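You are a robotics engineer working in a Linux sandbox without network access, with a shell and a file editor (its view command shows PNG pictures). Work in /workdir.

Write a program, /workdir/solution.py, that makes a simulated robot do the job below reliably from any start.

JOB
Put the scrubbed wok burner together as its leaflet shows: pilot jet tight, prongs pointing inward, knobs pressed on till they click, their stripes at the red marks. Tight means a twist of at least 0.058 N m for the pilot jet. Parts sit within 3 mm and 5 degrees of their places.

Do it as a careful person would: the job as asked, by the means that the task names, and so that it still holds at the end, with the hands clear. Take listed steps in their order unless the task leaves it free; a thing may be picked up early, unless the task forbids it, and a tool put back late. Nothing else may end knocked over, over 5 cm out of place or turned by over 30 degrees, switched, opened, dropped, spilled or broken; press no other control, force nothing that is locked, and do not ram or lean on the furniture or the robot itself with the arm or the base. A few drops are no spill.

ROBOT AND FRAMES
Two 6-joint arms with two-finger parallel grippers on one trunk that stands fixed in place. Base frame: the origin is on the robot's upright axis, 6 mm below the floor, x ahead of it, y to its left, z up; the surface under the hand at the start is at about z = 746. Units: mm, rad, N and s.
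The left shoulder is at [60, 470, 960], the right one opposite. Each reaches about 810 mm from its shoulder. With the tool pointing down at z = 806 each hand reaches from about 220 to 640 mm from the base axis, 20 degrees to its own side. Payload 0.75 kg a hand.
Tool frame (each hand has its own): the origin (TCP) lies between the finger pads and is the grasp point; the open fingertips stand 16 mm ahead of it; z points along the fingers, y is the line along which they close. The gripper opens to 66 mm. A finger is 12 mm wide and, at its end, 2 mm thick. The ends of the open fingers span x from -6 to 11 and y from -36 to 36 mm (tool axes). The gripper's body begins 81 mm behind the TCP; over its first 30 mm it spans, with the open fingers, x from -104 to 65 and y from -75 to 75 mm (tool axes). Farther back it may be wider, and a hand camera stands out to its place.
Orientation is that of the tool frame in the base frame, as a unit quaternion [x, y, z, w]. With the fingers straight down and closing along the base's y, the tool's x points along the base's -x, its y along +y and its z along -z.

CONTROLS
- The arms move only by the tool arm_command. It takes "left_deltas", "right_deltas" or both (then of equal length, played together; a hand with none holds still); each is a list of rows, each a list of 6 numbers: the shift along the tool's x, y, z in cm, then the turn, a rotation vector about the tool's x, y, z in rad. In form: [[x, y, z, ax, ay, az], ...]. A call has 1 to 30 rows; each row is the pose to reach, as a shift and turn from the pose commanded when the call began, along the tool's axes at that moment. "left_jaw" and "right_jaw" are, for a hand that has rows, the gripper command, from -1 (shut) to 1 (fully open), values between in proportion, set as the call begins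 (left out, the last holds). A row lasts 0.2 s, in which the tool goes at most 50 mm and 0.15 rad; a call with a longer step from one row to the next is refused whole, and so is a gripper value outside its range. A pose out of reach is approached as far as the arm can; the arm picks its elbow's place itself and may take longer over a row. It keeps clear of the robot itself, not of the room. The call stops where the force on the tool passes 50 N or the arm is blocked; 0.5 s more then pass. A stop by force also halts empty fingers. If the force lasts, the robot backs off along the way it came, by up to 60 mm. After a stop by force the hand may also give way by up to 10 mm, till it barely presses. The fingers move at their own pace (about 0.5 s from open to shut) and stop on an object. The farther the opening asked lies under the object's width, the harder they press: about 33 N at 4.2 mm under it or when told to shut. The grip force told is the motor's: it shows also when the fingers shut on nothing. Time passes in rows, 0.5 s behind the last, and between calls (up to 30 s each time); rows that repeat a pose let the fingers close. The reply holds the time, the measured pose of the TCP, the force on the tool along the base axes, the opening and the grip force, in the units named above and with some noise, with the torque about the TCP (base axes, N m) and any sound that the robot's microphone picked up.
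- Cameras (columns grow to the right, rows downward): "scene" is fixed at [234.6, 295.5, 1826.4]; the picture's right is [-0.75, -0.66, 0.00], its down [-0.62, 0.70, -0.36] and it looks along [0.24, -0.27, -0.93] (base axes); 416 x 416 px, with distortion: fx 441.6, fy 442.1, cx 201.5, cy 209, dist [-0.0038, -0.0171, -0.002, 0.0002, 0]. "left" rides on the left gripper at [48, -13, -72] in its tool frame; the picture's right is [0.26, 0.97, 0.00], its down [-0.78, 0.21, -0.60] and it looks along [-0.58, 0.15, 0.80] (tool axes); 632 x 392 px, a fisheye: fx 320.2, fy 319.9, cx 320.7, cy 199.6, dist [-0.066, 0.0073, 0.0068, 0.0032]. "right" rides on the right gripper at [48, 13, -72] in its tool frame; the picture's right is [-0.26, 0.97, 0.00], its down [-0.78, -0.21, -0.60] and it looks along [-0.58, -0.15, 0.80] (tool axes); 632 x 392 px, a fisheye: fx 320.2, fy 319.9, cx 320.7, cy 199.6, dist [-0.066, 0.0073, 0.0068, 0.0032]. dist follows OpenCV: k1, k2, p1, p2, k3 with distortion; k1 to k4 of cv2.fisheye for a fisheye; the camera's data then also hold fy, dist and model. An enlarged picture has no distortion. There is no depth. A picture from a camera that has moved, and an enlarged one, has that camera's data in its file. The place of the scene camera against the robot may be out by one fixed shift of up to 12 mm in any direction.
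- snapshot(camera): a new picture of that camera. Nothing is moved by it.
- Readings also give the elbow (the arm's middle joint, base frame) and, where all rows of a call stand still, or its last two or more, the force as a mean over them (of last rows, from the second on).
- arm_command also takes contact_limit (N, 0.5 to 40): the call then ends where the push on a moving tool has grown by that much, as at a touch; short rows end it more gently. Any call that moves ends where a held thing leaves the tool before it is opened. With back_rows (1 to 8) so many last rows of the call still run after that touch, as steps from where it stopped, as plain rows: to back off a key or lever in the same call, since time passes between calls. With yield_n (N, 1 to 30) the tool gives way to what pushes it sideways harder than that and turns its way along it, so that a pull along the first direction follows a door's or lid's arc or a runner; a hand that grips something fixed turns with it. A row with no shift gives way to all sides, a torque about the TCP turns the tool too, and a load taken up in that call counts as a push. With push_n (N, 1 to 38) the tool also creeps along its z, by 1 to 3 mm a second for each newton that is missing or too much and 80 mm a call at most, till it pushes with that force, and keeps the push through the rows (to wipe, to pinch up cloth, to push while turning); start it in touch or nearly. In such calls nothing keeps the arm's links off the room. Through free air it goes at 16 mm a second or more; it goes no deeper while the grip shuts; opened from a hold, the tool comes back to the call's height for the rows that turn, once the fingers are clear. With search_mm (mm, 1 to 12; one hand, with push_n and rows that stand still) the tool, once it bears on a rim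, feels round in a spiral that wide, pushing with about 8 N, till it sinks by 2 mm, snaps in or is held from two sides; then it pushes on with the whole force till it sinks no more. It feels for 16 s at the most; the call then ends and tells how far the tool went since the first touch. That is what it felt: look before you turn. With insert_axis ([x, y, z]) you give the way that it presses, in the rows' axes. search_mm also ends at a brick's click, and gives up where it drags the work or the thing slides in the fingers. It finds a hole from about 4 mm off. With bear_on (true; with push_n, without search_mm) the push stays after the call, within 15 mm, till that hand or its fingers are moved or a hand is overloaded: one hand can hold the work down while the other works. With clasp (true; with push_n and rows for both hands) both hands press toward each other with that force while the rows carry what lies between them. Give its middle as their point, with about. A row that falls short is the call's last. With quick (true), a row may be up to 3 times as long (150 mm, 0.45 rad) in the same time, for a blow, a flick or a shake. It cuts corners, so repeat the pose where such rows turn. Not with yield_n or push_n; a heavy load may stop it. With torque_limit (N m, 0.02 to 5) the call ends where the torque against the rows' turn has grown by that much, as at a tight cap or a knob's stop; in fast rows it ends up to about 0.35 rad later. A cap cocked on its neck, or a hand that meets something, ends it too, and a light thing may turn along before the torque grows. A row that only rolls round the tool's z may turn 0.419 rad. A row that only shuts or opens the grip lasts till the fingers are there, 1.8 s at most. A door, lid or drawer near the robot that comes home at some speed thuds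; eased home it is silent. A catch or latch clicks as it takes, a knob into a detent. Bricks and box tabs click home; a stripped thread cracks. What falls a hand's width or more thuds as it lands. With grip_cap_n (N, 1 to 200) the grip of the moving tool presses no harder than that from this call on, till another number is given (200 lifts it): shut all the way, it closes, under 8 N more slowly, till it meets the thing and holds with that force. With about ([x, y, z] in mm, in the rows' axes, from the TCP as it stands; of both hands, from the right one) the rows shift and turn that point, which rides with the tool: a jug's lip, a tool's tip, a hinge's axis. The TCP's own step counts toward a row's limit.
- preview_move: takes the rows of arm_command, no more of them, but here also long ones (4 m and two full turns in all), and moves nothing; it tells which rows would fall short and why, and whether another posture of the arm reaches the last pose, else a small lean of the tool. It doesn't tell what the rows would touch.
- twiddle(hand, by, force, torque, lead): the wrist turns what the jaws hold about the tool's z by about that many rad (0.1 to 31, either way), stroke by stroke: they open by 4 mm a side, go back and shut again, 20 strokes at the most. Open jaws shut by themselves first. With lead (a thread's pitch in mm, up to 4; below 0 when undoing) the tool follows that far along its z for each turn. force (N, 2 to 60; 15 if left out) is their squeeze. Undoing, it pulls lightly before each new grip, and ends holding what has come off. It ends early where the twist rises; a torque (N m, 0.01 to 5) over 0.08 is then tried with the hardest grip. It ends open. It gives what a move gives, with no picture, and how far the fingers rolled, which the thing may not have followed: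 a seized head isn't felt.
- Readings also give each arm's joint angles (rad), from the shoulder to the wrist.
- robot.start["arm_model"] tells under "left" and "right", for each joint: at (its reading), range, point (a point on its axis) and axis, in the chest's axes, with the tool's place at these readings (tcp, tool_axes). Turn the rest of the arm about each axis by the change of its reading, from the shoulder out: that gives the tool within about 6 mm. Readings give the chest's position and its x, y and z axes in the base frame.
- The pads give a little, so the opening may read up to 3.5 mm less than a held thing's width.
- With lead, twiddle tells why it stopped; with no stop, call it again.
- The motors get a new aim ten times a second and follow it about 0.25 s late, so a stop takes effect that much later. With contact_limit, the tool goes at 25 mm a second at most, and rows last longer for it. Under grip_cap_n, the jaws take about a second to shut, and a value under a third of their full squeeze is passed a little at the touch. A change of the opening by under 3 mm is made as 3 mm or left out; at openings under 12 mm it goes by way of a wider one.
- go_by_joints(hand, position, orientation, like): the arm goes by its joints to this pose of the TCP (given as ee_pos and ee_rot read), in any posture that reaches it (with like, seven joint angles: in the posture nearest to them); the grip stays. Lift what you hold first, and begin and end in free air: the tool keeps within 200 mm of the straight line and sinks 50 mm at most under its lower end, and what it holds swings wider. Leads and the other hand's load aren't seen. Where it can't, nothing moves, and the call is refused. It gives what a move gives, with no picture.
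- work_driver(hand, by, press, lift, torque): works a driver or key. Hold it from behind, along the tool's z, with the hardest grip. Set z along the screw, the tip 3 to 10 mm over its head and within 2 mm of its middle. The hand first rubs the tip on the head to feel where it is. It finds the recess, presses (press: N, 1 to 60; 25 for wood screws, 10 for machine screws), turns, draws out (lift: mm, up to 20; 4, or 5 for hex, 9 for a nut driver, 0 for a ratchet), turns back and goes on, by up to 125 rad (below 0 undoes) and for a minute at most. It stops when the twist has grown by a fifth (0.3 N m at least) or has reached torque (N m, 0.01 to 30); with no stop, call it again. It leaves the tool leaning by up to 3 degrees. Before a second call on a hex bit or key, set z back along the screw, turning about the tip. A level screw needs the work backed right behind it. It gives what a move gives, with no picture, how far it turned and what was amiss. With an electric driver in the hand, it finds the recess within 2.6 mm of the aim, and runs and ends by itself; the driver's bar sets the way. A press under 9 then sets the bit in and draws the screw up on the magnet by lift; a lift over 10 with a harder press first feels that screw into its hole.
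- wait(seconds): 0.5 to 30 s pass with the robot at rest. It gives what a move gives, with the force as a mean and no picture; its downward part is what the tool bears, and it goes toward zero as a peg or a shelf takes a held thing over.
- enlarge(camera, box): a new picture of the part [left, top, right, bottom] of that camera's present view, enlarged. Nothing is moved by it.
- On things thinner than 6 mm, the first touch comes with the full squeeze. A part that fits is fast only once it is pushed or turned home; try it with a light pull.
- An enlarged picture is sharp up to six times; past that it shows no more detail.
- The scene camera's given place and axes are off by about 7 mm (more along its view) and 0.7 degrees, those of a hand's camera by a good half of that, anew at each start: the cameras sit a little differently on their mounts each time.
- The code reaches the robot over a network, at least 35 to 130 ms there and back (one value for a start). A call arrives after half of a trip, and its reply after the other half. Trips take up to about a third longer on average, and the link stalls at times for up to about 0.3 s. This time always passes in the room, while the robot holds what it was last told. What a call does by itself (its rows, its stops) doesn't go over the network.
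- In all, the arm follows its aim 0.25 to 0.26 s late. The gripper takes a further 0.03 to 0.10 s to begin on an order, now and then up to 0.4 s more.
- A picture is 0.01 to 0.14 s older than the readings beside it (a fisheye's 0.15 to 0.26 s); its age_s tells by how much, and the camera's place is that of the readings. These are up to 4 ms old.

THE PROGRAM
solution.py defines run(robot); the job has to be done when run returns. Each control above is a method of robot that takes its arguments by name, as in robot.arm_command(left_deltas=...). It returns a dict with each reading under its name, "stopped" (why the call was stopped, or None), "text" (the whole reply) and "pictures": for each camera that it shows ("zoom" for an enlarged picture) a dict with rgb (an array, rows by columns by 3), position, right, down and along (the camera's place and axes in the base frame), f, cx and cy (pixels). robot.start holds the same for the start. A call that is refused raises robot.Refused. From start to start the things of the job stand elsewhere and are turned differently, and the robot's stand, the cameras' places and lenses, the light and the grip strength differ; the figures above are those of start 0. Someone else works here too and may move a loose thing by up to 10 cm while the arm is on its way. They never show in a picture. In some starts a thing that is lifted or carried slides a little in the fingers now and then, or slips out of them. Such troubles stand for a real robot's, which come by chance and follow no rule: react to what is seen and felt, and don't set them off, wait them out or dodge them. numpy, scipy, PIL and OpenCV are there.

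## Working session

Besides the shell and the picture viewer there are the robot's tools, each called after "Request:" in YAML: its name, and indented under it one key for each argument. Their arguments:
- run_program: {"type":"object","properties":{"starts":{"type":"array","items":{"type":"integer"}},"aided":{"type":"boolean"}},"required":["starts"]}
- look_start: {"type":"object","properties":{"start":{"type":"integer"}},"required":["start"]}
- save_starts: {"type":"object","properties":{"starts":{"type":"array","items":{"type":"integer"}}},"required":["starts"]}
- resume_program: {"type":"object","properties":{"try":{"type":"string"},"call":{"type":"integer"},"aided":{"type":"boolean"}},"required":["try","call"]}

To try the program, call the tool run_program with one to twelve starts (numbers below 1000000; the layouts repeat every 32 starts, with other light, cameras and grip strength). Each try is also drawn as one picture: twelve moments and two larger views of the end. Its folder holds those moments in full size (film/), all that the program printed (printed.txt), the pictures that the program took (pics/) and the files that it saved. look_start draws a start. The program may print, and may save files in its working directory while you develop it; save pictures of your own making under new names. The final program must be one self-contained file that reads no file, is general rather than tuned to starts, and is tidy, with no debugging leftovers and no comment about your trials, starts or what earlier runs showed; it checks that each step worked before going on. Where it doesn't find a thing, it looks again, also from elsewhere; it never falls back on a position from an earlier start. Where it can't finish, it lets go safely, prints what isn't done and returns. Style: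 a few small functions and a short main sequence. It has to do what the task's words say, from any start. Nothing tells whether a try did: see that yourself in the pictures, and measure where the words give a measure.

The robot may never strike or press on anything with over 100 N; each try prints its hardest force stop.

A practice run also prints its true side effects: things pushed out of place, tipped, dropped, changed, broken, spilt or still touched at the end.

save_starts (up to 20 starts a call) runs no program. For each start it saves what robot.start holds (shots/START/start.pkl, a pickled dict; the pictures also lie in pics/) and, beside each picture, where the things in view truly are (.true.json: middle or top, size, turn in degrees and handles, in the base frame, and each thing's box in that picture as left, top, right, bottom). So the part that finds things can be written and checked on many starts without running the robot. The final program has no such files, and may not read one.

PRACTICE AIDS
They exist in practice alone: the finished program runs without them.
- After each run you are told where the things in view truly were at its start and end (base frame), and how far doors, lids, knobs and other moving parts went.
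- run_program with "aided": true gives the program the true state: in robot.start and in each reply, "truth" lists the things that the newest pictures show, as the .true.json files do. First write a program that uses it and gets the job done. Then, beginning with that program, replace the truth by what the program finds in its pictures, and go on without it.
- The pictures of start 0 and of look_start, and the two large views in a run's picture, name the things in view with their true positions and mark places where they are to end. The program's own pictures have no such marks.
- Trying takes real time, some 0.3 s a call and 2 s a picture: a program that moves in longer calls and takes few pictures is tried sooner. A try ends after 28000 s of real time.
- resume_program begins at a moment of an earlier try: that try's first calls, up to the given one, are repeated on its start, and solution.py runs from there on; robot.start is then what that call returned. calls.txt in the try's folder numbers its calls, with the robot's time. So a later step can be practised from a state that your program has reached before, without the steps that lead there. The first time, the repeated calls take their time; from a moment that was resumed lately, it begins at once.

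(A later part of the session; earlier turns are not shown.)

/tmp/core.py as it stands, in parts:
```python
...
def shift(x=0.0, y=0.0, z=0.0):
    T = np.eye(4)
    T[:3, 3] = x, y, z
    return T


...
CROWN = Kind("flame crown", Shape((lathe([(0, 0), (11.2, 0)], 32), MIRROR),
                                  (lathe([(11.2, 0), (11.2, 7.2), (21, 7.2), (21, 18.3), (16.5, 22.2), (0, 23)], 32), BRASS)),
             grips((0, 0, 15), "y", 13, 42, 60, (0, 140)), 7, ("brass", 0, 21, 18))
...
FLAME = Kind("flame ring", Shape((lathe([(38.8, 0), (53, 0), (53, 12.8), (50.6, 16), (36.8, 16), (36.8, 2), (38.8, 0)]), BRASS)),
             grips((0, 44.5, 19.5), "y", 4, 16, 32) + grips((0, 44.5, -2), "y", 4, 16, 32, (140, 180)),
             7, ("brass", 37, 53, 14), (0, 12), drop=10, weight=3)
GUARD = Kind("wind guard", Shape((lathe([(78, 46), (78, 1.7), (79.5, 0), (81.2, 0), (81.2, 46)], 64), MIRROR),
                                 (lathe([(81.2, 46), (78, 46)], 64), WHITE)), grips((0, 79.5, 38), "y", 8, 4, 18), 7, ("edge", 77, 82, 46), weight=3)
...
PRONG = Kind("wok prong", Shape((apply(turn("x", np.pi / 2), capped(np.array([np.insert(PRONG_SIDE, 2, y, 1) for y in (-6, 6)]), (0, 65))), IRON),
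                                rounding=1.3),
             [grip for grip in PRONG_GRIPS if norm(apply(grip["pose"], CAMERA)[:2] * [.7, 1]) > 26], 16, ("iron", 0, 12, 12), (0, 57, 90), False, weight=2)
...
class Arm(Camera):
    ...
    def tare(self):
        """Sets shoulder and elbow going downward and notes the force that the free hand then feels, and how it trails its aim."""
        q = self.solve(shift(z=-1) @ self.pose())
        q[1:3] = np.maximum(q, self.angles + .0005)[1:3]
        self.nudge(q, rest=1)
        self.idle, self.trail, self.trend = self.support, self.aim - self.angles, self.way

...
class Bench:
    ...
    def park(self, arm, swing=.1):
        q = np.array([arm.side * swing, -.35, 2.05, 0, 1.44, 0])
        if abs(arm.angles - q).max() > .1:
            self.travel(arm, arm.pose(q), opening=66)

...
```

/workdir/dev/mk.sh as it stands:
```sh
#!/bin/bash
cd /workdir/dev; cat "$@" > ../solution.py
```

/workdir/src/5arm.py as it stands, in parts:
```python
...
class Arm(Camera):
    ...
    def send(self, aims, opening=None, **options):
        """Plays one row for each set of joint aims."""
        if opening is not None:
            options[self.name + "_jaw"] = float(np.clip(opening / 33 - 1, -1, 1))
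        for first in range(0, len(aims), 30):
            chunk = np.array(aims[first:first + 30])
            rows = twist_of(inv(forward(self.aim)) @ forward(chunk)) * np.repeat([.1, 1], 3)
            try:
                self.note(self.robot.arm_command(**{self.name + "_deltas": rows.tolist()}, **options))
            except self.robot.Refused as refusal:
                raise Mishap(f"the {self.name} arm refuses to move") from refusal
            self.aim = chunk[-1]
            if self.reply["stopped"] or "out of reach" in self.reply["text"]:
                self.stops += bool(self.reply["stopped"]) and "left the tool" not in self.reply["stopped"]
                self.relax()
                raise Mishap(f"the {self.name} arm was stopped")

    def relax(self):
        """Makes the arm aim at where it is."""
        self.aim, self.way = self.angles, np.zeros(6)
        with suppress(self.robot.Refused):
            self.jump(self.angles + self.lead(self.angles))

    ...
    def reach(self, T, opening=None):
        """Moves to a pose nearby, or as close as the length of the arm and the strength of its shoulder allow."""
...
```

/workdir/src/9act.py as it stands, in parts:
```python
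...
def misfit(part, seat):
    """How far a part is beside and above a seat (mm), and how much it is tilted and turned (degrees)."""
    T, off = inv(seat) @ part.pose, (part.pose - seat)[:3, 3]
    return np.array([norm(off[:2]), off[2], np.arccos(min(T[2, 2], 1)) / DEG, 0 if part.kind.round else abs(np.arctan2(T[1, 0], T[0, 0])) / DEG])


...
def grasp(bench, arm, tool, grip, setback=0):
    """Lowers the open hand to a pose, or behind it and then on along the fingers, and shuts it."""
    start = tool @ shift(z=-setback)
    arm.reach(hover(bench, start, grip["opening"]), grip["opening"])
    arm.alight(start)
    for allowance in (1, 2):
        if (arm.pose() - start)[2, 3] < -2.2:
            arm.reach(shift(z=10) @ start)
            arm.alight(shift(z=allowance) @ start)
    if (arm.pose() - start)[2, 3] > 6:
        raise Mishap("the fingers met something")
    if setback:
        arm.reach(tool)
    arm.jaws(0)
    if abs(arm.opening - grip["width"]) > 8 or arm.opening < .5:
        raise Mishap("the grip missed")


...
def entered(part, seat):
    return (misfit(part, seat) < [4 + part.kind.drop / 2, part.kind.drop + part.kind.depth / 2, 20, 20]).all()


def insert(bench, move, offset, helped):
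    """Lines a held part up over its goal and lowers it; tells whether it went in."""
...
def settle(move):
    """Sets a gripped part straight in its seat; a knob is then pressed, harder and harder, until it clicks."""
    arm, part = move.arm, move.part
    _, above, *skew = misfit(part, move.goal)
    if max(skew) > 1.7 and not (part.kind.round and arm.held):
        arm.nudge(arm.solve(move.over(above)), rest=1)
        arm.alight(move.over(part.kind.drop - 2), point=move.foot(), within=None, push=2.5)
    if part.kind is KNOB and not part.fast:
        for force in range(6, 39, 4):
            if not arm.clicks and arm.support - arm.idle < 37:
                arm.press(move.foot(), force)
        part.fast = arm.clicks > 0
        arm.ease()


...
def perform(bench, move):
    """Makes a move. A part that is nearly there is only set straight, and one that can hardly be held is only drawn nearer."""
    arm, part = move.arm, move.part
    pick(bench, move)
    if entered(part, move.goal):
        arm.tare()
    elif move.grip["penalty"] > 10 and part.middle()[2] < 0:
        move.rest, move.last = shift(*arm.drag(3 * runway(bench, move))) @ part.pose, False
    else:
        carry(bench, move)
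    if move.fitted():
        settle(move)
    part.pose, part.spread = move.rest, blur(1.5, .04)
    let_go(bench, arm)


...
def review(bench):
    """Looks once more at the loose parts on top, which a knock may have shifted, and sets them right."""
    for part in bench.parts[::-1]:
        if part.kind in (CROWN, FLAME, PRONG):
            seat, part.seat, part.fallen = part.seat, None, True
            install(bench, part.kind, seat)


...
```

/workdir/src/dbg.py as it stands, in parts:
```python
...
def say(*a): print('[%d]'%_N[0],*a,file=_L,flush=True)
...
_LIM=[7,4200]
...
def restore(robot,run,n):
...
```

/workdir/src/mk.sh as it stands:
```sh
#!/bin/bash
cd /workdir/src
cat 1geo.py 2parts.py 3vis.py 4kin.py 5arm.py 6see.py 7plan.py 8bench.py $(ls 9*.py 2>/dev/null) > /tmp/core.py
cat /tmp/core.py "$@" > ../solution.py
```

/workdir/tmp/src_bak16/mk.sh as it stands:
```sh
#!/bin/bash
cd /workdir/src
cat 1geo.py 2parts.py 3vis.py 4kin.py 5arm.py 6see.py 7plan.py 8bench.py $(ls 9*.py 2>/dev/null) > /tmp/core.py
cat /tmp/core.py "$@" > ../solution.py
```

```bash
cd /workdir && python3 - <<'E'
import sys;sys.path.insert(0,'dev');from ed import *
sub('5arm.py','''                self.relax()
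                raise Mishap''','''                for hand in (self, *(hand for hand in self.hands if hand is not self)):
                    hand.relax()
                raise Mishap''')
sub('5arm.py','''"""Makes the arm aim at where it is."""''','''"""Makes the arm aim at where it is; a stop of either arm changes the aims of both."""''')
sub('9act.py','arm.reach(shift(z=10) @ start)','arm.reach(shift(z=22) @ start)')
sub('9act.py','if max(skew) > 1.7 and not (part.kind.round and arm.held):','if max(skew) > 1.7 and not part.kind.round or part.kind.round and not arm.held:')
sub('9act.py','if part.kind in (CROWN, FLAME, PRONG):','if part.kind in (CROWN, FLAME, GUARD, PRONG):')
E
grep -n "KEPT\|STEP\|MISHAP" runs/061_start348/log.txt | tail -30; ls runs/061_start348/k*; tail -30 runs/061_start348/log.txt | cut -c1-200; cat dev/g2.py; grep -h go_by runs/06[01]*/calls.txt | cut -c1-220 | tail -12
```

```text
234:[514] KEPT
279:[607] KEPT
280:[607] STEP flame ring
319:[689] KEPT
320:[689] STEP wind guard
347:[738] KEPT
348:[738] STEP wok prong
388:[791] KEPT
389:[791] STEP wok prong
439:[871] KEPT
440:[871] STEP wok prong
477:[924] KEPT
478:[924] STEP wok prong
514:[983] KEPT
515:[983] STEP gas knob
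569:[1062] KEPT
570:[1062] STEP gas knob
608:[1110] KEPT
609:[1110] STEP flame crown
614:[1115] KEPT
615:[1115] STEP flame ring
620:[1116] KEPT
621:[1116] STEP wok prong
627:[1119] KEPT
628:[1119] STEP wok prong
633:[1122] KEPT
634:[1122] STEP wok prong
640:[1127] KEPT
641:[1127] STEP wok prong
647:[1130] KEPT
runs/061_start348/k0056.pkl
runs/061_start348/k0282.pkl
runs/061_start348/k0365.pkl
runs/061_start348/k0458.pkl
runs/061_start348/k0514.pkl
runs/061_start348/k0607.pkl
runs/061_start348/k0689.pkl
runs/061_start348/k0738.pkl
runs/061_start348/k0791.pkl
runs/061_start348/k0871.pkl
runs/061_start348/k0924.pkl
runs/061_start348/k0983.pkl
runs/061_start348/k1062.pkl
runs/061_start348/k1110.pkl
runs/061_start348/k1115.pkl
runs/061_start348/k1116.pkl
runs/061_start348/k1119.pkl
runs/061_start348/k1122.pkl
runs/061_start348/k1127.pkl
runs/061_start348/k1130.pkl
[1116]   seated n=0 True [2.6 0.  0.  0. ]
[1116]   seated n=0 True [2.6 0.  0.  0. ]
[1116] KEPT
[1116] STEP wok prong
[1119]   SLID 0.58 [-1.2  0.5 -0.  -0.  -0.   0.5]
[1119]   lock 0.38 [ 0.5 -0.3 -1.  -0.  -0.1 -0.1] sd [0.2 0.3 0.3]
[1119]   track wok prong 0.80 moved [-0.8 -0.1 -0.1 -0.2  0.1  0.2] sd [1.2 0.9 1.  0.6 0.7 0.7] at [-73.   71.5  -0.2] t0.3 truth[1.2 0.1 0.1] t0
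[1119]   seated n=0 True [ 1.  -0.   0.6  1. ]
[1119]   seated n=0 True [ 1.  -0.   0.6  1. ]
[1119] KEPT
[1119] STEP wok prong
[1122]   lock 0.51 [ 0.   0.2  0.9  0.1 -0.3  0.2] sd [0.2 0.2 0.3]
[1122]   track wok prong 0.70 moved [0.1 0.2 0.1 0.4 0.2 0. ] sd [0.9 1.1 0.7 0.7 0.7 0.8] at [ 71.6 -71.    0. ] t0.6 truth[ 0.2 -0.  -0.2] t0
[1122]   seated n=0 True [0.3 0.  0.9 1.8]
[1122]   seated n=0 True [0.3 0.  0.9 1.8]
[1122] KEPT
[1122] STEP wok prong
[1127]   SLID 0.60 [-3.1 -0.1 -0.   0.   0.  -0. ]
[1127]   lock 0.62 [-0.   0.2  0.  -0.   0.   0. ] sd [0.2 0.3 0.3]
[1127]   track wok prong 0.72 moved [ 1.1 -0.1 -0.2 -0.1  0.1  0. ] sd [1.4 0.5 0.8 0.6 0.7 0.9] at [-70.6 -72.1  -0.2] t0.3 truth[-1.2  0.7  0.2] t0
[1127]   seated n=0 True [ 0.3 -0.   0.2  0.9]
[1127]   seated n=0 True [ 0.3 -0.   0.2  0.9]
[1127] KEPT
[1127] STEP wok prong
[1130]   SLID 0.54 [ 3.7  0.3 -0.  -0.   0.   0.3]
[1130]   lock 0.68 [-0.1 -0.1 -1.   0.2 -0.1  0.1] sd [0.3 0.2 0.4]
[1130]   track wok prong 0.74 moved [-0.2  0.8  0.3  0.1 -0.   0.2] sd [0.9 0.7 0.9 0.6 0.9 0.7] at [71.3 72.7  0.3] t0.4 truth[ 1.  -1.2 -0.2] t0
[1130]   seated n=0 True [0.9 0.  0.1 0.3]
[1130]   seated n=0 True [0.9 0.  0.1 0.3]
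[1130] KEPT
"""fit the guard (or other kind) in later pictures of a run"""
from util import *
run,a,b=sys.argv[1],int(sys.argv[2]),int(sys.argv[3])
for f in sorted(glob.glob(f'/workdir/runs/{run}/t[0-9]*.pkl')):
    n=int(f[-8:-4])
    if a<=n<=b:
        p,d=tload(run+'/',n)
        if norm(d['result'][1][:2,3])>150: continue
        oth=[(BODY,ORIGIN),*SURROUNDINGS,*[(KINDS[k].shape,T) for k,T in d['others'] if k!='wind guard']]+[(KINDS[d['kind']].shape,d['result'][1])]*(d['kind']!='wind guard')
        s,T,_=track(p,GUARD.shape,ORIGIN,blur(3,.04),oth,blur(.3,.004));print(n,'%.2f'%s,T[:3,3],twist_of(T)[3:5]*57.3)
3 6.3 s go_by_joints
73 103.8 s go_by_joints
108 141.2 s go_by_joints
127 162.2 s go_by_joints
1029 1465.8 s go_by_joints
1 1.6 s go_by_joints
3 6.4 s go_by_joints
1 1.5 s go_by_joints
3 6.3 s go_by_joints
1 1.5 s go_by_joints
3 6.4 s go_by_joints
514 802.5 s go_by_joints
```

```bash
cd /workdir && python3 - <<'E'
import sys;sys.path.insert(0,'dev');from ed import *
sub('9act.py','''    if entered(part, move.goal):
        arm.tare()''','''    if entered(part, move.goal) or (part.kind is GUARD and part.fallen and misfit(part, move.goal).max() < 10):
        arm.tare()''')
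sub('9act.py','if max(skew) > 1.7 and not part.kind.round or part.kind.round and not arm.held:','if not arm.held if part.kind.round else max(skew) > 1.7:')
E
cat > src/x18.py <<'E'
def main(robot):
    b=restore(robot,'061_start348',1110);_LIM[:]=4,900
    for a in b.arms: a.relax()
    review(b);say('DONE')
    for a in b.arms: b.park(a,.6)
E
src/mk.sh dbg.py x18.py
```

```text
(no output)
```

Request:
resume_program:
  try: "061_start348"
  call: 1110
  aided: true

```text
start 348: the program ran to its end; ended at 1636 s after 0 calls; force stops 0; side effects: none; picture: runs/063_start348/film.png
truly, at the start (base frame, mm): inner burner middle [521.0, -108.0, 766.0], turned -6.0 degrees; flame crown middle [690.0, -119.0, 757.0], turned 120.0 degrees; burner ring middle [736.0, -255.0, 762.0], turned -153.0 degrees; flame ring middle [570.0, -293.0, 754.0], turned 145.0 degrees; wind guard middle [649.0, 306.0, 769.0], turned -87.0 degrees; wok prong middle [456.0, 381.0, 787.0], turned -87.0 degrees; wok prong middle [458.0, 330.0, 787.0], turned -87.0 degrees; wok prong middle [461.0, 278.0, 787.0], turned -87.0 degrees; wok prong middle [463.0, 226.0, 787.0], turned -87.0 degrees; pilot jet middle [399.0, -13.0, 741.0], turned 173.0 degrees; gas knob middle [446.0, -151.0, 761.0], turned 143.0 degrees; gas knob middle [400.0, -267.0, 749.0], turned -44.0 degrees; wok burner body middle [582.0, 52.0, 777.0], turned -87.0 degrees; burner board middle [589.0, 52.0, 747.0], turned -87.0 degrees
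truly, at the end (base frame, mm): inner burner middle [572.0, 64.0, 811.0], turned 139.0 degrees; flame crown middle [572.0, 64.0, 834.0], turned 97.0 degrees; burner ring middle [572.0, 66.0, 807.0], turned -68.0 degrees; flame ring middle [573.0, 67.0, 825.0], turned -161.0 degrees; wind guard middle [576.0, 63.0, 818.0], turned -119.0 degrees; wok prong middle [509.0, 121.0, 832.0], turned -133.0 degrees; wok prong middle [634.0, 9.0, 832.0], turned 46.0 degrees; wok prong middle [515.0, 3.0, 832.0], turned -42.0 degrees; wok prong middle [628.0, 127.0, 832.0], turned 138.0 degrees; pilot jet middle [507.0, 62.0, 814.0], turned 36.0 degrees; gas knob middle [443.0, 9.0, 810.0], turned -87.0 degrees; gas knob middle [438.0, 109.0, 810.0], turned -87.0 degrees; wok burner body middle [554.0, 64.0, 777.0], turned -87.0 degrees; burner board middle [589.0, 52.0, 747.0], turned -87.0 degrees; staff t-shirt middle [513.0, 582.0, 777.0], its own corners (two of the hem, then the upper outer ends) [[419.0, 569.0, 738.0], [522.0, 602.0, 735.0], [439.0, 449.0, 745.0], [440.0, 638.0, 735.0]], the middle of its top edge [625.0, 555.0, 739.0], 12% lying open; wok burner leaflet middle [863.0, 66.0, 866.0], turned -87.0 degrees
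CUT
real 1683 s
```

```bash
cd /workdir && sed -i 's/_LIM\[:\]=4,900/_LIM[:]=4,2800/' src/x18.py && src/mk.sh dbg.py x18.py; cat src/x18.py; diff -r src tmp/src_bak16
```

```text
def main(robot):
    b=restore(robot,'061_start348',1110);_LIM[:]=4,2800
    for a in b.arms: a.relax()
    review(b);say('DONE')
    for a in b.arms: b.park(a,.6)
diff -r src/5arm.py tmp/src_bak16/5arm.py
133,134c133
<                 for hand in (self, *(hand for hand in self.hands if hand is not self)):
<                     hand.relax()
---
>                 self.relax()
138c137
<         """Makes the arm aim at where it is; a stop of either arm changes the aims of both."""
---
>         """Makes the arm aim at where it is."""
diff -r src/9act.py tmp/src_bak16/9act.py
85c85
<             arm.reach(shift(z=22) @ start)
---
>             arm.reach(shift(z=10) @ start)
158c158
<     if not arm.held if part.kind.round else max(skew) > 1.7:
---
>     if max(skew) > 1.7 and not (part.kind.round and arm.held):
185c185
<     if entered(part, move.goal) or (part.kind is GUARD and part.fallen and misfit(part, move.goal).max() < 10):
---
>     if entered(part, move.goal):
350c350
<         if part.kind in (CROWN, FLAME, GUARD, PRONG):
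---
>         if part.kind in (CROWN, FLAME, PRONG):
Only in src: x17.py
Only in src: x18.py
```

Request:
resume_program:
  try: "061_start348"
  call: 1110
  aided: true

```text
start 348: the program ran to its end; ended at 1740 s after 63 calls; force stops 0; side effects: none; picture: runs/064_start348/film.png
truly, at the start (base frame, mm): inner burner middle [521.0, -108.0, 766.0], turned -6.0 degrees; flame crown middle [690.0, -119.0, 757.0], turned 120.0 degrees; burner ring middle [736.0, -255.0, 762.0], turned -153.0 degrees; flame ring middle [570.0, -293.0, 754.0], turned 145.0 degrees; wind guard middle [649.0, 306.0, 769.0], turned -87.0 degrees; wok prong middle [456.0, 381.0, 787.0], turned -87.0 degrees; wok prong middle [458.0, 330.0, 787.0], turned -87.0 degrees; wok prong middle [461.0, 278.0, 787.0], turned -87.0 degrees; wok prong middle [463.0, 226.0, 787.0], turned -87.0 degrees; pilot jet middle [399.0, -13.0, 741.0], turned 173.0 degrees; gas knob middle [446.0, -151.0, 761.0], turned 143.0 degrees; gas knob middle [400.0, -267.0, 749.0], turned -44.0 degrees; wok burner body middle [582.0, 52.0, 777.0], turned -87.0 degrees; burner board middle [589.0, 52.0, 747.0], turned -87.0 degrees
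truly, at the end (base frame, mm): inner burner middle [572.0, 64.0, 811.0], turned 139.0 degrees; flame crown middle [572.0, 63.0, 834.0], turned 97.0 degrees; burner ring middle [572.0, 66.0, 807.0], turned -68.0 degrees; flame ring middle [573.0, 67.0, 825.0], turned -161.0 degrees; wind guard middle [572.0, 64.0, 814.0], turned -124.0 degrees; wok prong middle [509.0, 121.0, 832.0], turned -133.0 degrees; wok prong middle [634.0, 9.0, 832.0], turned 46.0 degrees; wok prong middle [515.0, 3.0, 832.0], turned -42.0 degrees; wok prong middle [628.0, 127.0, 832.0], turned 138.0 degrees; pilot jet middle [507.0, 62.0, 814.0], turned 35.0 degrees; gas knob middle [443.0, 9.0, 810.0], turned -87.0 degrees; gas knob middle [438.0, 109.0, 810.0], turned -87.0 degrees; folded staff t-shirt middle [333.0, 832.0, 763.0], turned -86.0 degrees; staff t-shirt middle [513.0, 582.0, 777.0], its own corners (two of the hem, then the upper outer ends) [[419.0, 569.0, 738.0], [522.0, 602.0, 735.0], [439.0, 449.0, 745.0], [440.0, 638.0, 735.0]], the middle of its top edge [625.0, 555.0, 739.0], 12% lying open; folded staff t-shirt middle [328.0, 826.0, 744.0], turned -89.0 degrees
real 100 s
```

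```bash
cd /workdir && cut -c1-190 runs/064_start348/log.txt | head -90
```

```text
[1117]   lock 0.63 [-0.4  0.5 -0.2 -0.1 -0.4  0.3] sd [0.1 0.2 0.2]
[1117]   track flame crown 0.85 moved [-0.2 -0.9  0.4 -0.2 -0.7  0. ] sd [0.8 0.5 0.9 1.1 1.  2. ] at [ 0.9 -1.6 33.2] t0.8 truth[-0.3  0.6 -1.7] t0
[1117]   seated n=0 True [1.8 0.  0.  0. ]
[1117]   seated n=0 True [1.8 0.  0.  0. ]
[1118]   lock 0.63 [-0.4  0.5 -0.2 -0.2 -0.3  0.3] sd [0.1 0.1 0.2]
[1118]   track flame ring 0.86 moved [ 1.2  1.9  0.4  0.2  0.1 -0.6] sd [0.7 0.4 0.8 0.4 0.4 1.2] at [ 1.4  2.2 26.4] t0.2 truth[ 0.2 -0.2 -0.4] t0
[1118]   seated n=0 True [2.7 0.  0.  0. ]
[1118]   seated n=0 True [2.7 0.  0.  0. ]
[1119]   lock 0.69 [-0.4  0.5 -0.2 -0.2 -0.4  0.3] sd [0.1 0.1 0.2]
[1119]   track wind guard 0.71 moved [ 6.6 -4.7  2.6  0.9  2.4  1.4] sd [1.1 0.6 1.5 0.3 0.3 1.5] at [ 4.9 -2.5  2.6] t2.6 truth[-1.5  0.7  1.4] t3
[1119]   search wind guard 0.16 [-68.2  42.9  87.6] t26 truth[ 79.  -37.4 -81.3] t3
[1119]   rethink n=0 False
[1119]   seated n=0 False [5.5 2.6 2.6 0. ]
[1124]   lock 0.60 [-0.4  0.6  0.2  0.  -0.3  0.3] sd [0.1 0.1 0.3]
[1124]   track wind guard 0.66 moved [-0.6  0.9  0.5  0.6 -0.3  1.2] sd [0.6 0.9 1.  0.3 0.3 1.1] at [ 4.4 -1.4  3.1] t2.5 truth[-0.8 -0.2  0.9] t3
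[1124]   search wind guard 0.12 [-64.4 -92.1  92.3] t31 truth[ 63.6  79.3 -85. ] t3
[1124]   rethink n=0 False
[1124]   seated n=0 False [4.6 3.1 2.5 0. ]
[1124] pick wind guard left slant 25 up w 4 op 65.9 cost 6.0 last [ 0.  0. -0.] time 1659.9 real 27
[1127]   lock 0.74 [-0.5 -0.8 -0.4 -0.1  0.2  0.3] sd [0.4 0.3 0.4]
[1127]   track wind guard 0.67 moved [ 0.3  0.1  0.6  0.4  0.  -3.5] sd [0.6 0.7 1.  0.6 0.6 1.7] at [ 4.7 -1.1  3.7] t2.8 truth[-1.1 -0.3  0.3] t3
[1135]   lower n=6 False F 0.9/1.1 [-1.   0.5 -2.6] [0.3 0.5 0.1] q [-0.62  1.09  0.75  0.24  0.99  2.6 ]
[1143]   lower n=5 False F 1.7/1.3 [ 0.4  0.2 -3.2] [-0.2 -0.2 -0.2] q [-0.62  1.08  0.77  0.24  0.97  2.6 ]
[1145]   jaws n=1 0 3.0 32.8
[1150]   lower n=2 True F 5.3/1.2 [ 1.  -0.2  2.5] [ 0.1 -0.4 -0.2] q [-0.6   1.05  0.87  0.2   0.83  2.72]
[1153]   jaws n=1 12.6 12.6 0.1
[1155]   lock 0.67 [-0.8 -0.3 -0.7 -0.1  0.1  0.1] sd [0.4 0.4 0.6]
[1155]   track wind guard 0.70 moved [ 1.8 -0.1  0.2  0.9 -0.5 -2. ] sd [0.8 0.8 1.1 0.8 0.8 2. ] at [2.  0.2 0.2] t1.1 truth[-1.4 -0.8 -0.2] t0
[1155]   seated n=0 True [1. 0. 0. 0.]
[1158]   lock 0.62 [ 0.6 -1.2 -0.2  0.2 -0.2  0.3] sd [0.2 0.1 0.4]
[1158]   track wok prong 0.63 moved [-0.8  0.7  0.  -0.7 -0.3  0.3] sd [0.7 0.7 1.  0.7 0.6 0.4] at [-72.7  71.9  -0.2] t0.8 truth[ 1.2 -0.7 -0. ] t0
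[1158]   seated n=0 True [ 0.8 -0.   1.2  0.5]
[1158]   seated n=0 True [ 0.8 -0.   1.2  0.5]
[1161]   lock 0.56 [ 0.  -0.2  0.7  0.3 -0.3  0.3] sd [0.2 0.2 0.2]
[1161]   track wok prong 0.73 moved [ 0.1  0.3  0.1  0.3 -0.   0.1] sd [0.9 1.1 0.7 0.7 0.7 0.8] at [ 71.7 -71.    0. ] t0.4 truth[ 0.2 -0.1 -0.1] t0
[1161]   seated n=0 True [0.2 0.  0.6 1.6]
[1161]   seated n=0 True [0.2 0.  0.6 1.6]
[1166]   SLID 0.63 [-2.9 -0.  -0.  -0.  -0.   0.1]
[1166]   lock 0.63 [-0.2  0.4  0.3 -0.1 -0.   0.1] sd [0.2 0.3 0.3]
[1166]   track wok prong 0.70 moved [ 1.2 -0.4 -0.3 -0.  -0.1  0. ] sd [1.4 0.5 0.8 0.6 0.7 0.9] at [-70.4 -72.4  -0.3] t0.4 truth[-1.3  1.   0.2] t0
[1166]   seated n=0 True [ 0.5 -0.   0.3  1. ]
[1166]   seated n=0 True [ 0.5 -0.   0.3  1. ]
[1169]   SLID 0.57 [ 3.5 -0.1 -0.  -0.  -0.   0.2]
[1169]   lock 0.68 [-0.1 -0.  -0.6  0.  -0.2  0.1] sd [0.2 0.2 0.4]
[1169]   track wok prong 0.76 moved [-0.   0.7  0.3  0.1  0.   0.1] sd [0.8 0.7 0.9 0.7 0.9 0.7] at [71.5 72.6  0.3] t0.3 truth[ 0.8 -1.1 -0.2] t0
[1169]   seated n=0 True [0.8 0.  0.1 0.4]
[1169]   seated n=0 True [0.8 0.  0.1 0.4]
[1169] DONE
```

```bash
cd /workdir && python3 - <<'E'
import sys;sys.path.insert(0,'dev');from ed import *
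sub('5arm.py','for hand in (self, *(hand for hand in self.hands if hand is not self)):','for hand in self.hands:')
sub('9act.py','''    if not arm.held if part.kind.round else max(skew) > 1.7:
''','''    astray = not arm.held if part.kind.round else max(skew) > 1.7
    if astray:
''')
sub('9act.py','''    if entered(part, move.goal) or (part.kind is GUARD and part.fallen and misfit(part, move.goal).max() < 10):
''','''    riding = part.kind is GUARD and part.fallen and misfit(part, move.goal).max() < 10
    if riding or entered(part, move.goal):
''')
E
src/mk.sh && cp solution.py tmp/solution_065.py && cp -r src tmp/src_bak17 && python3 -c "import solution" && (python3 -m pyflakes solution.py 2>/dev/null; true) && wc solution.py && rm -rf __pycache__
```

```text
 1673 12004 92431 solution.py
```

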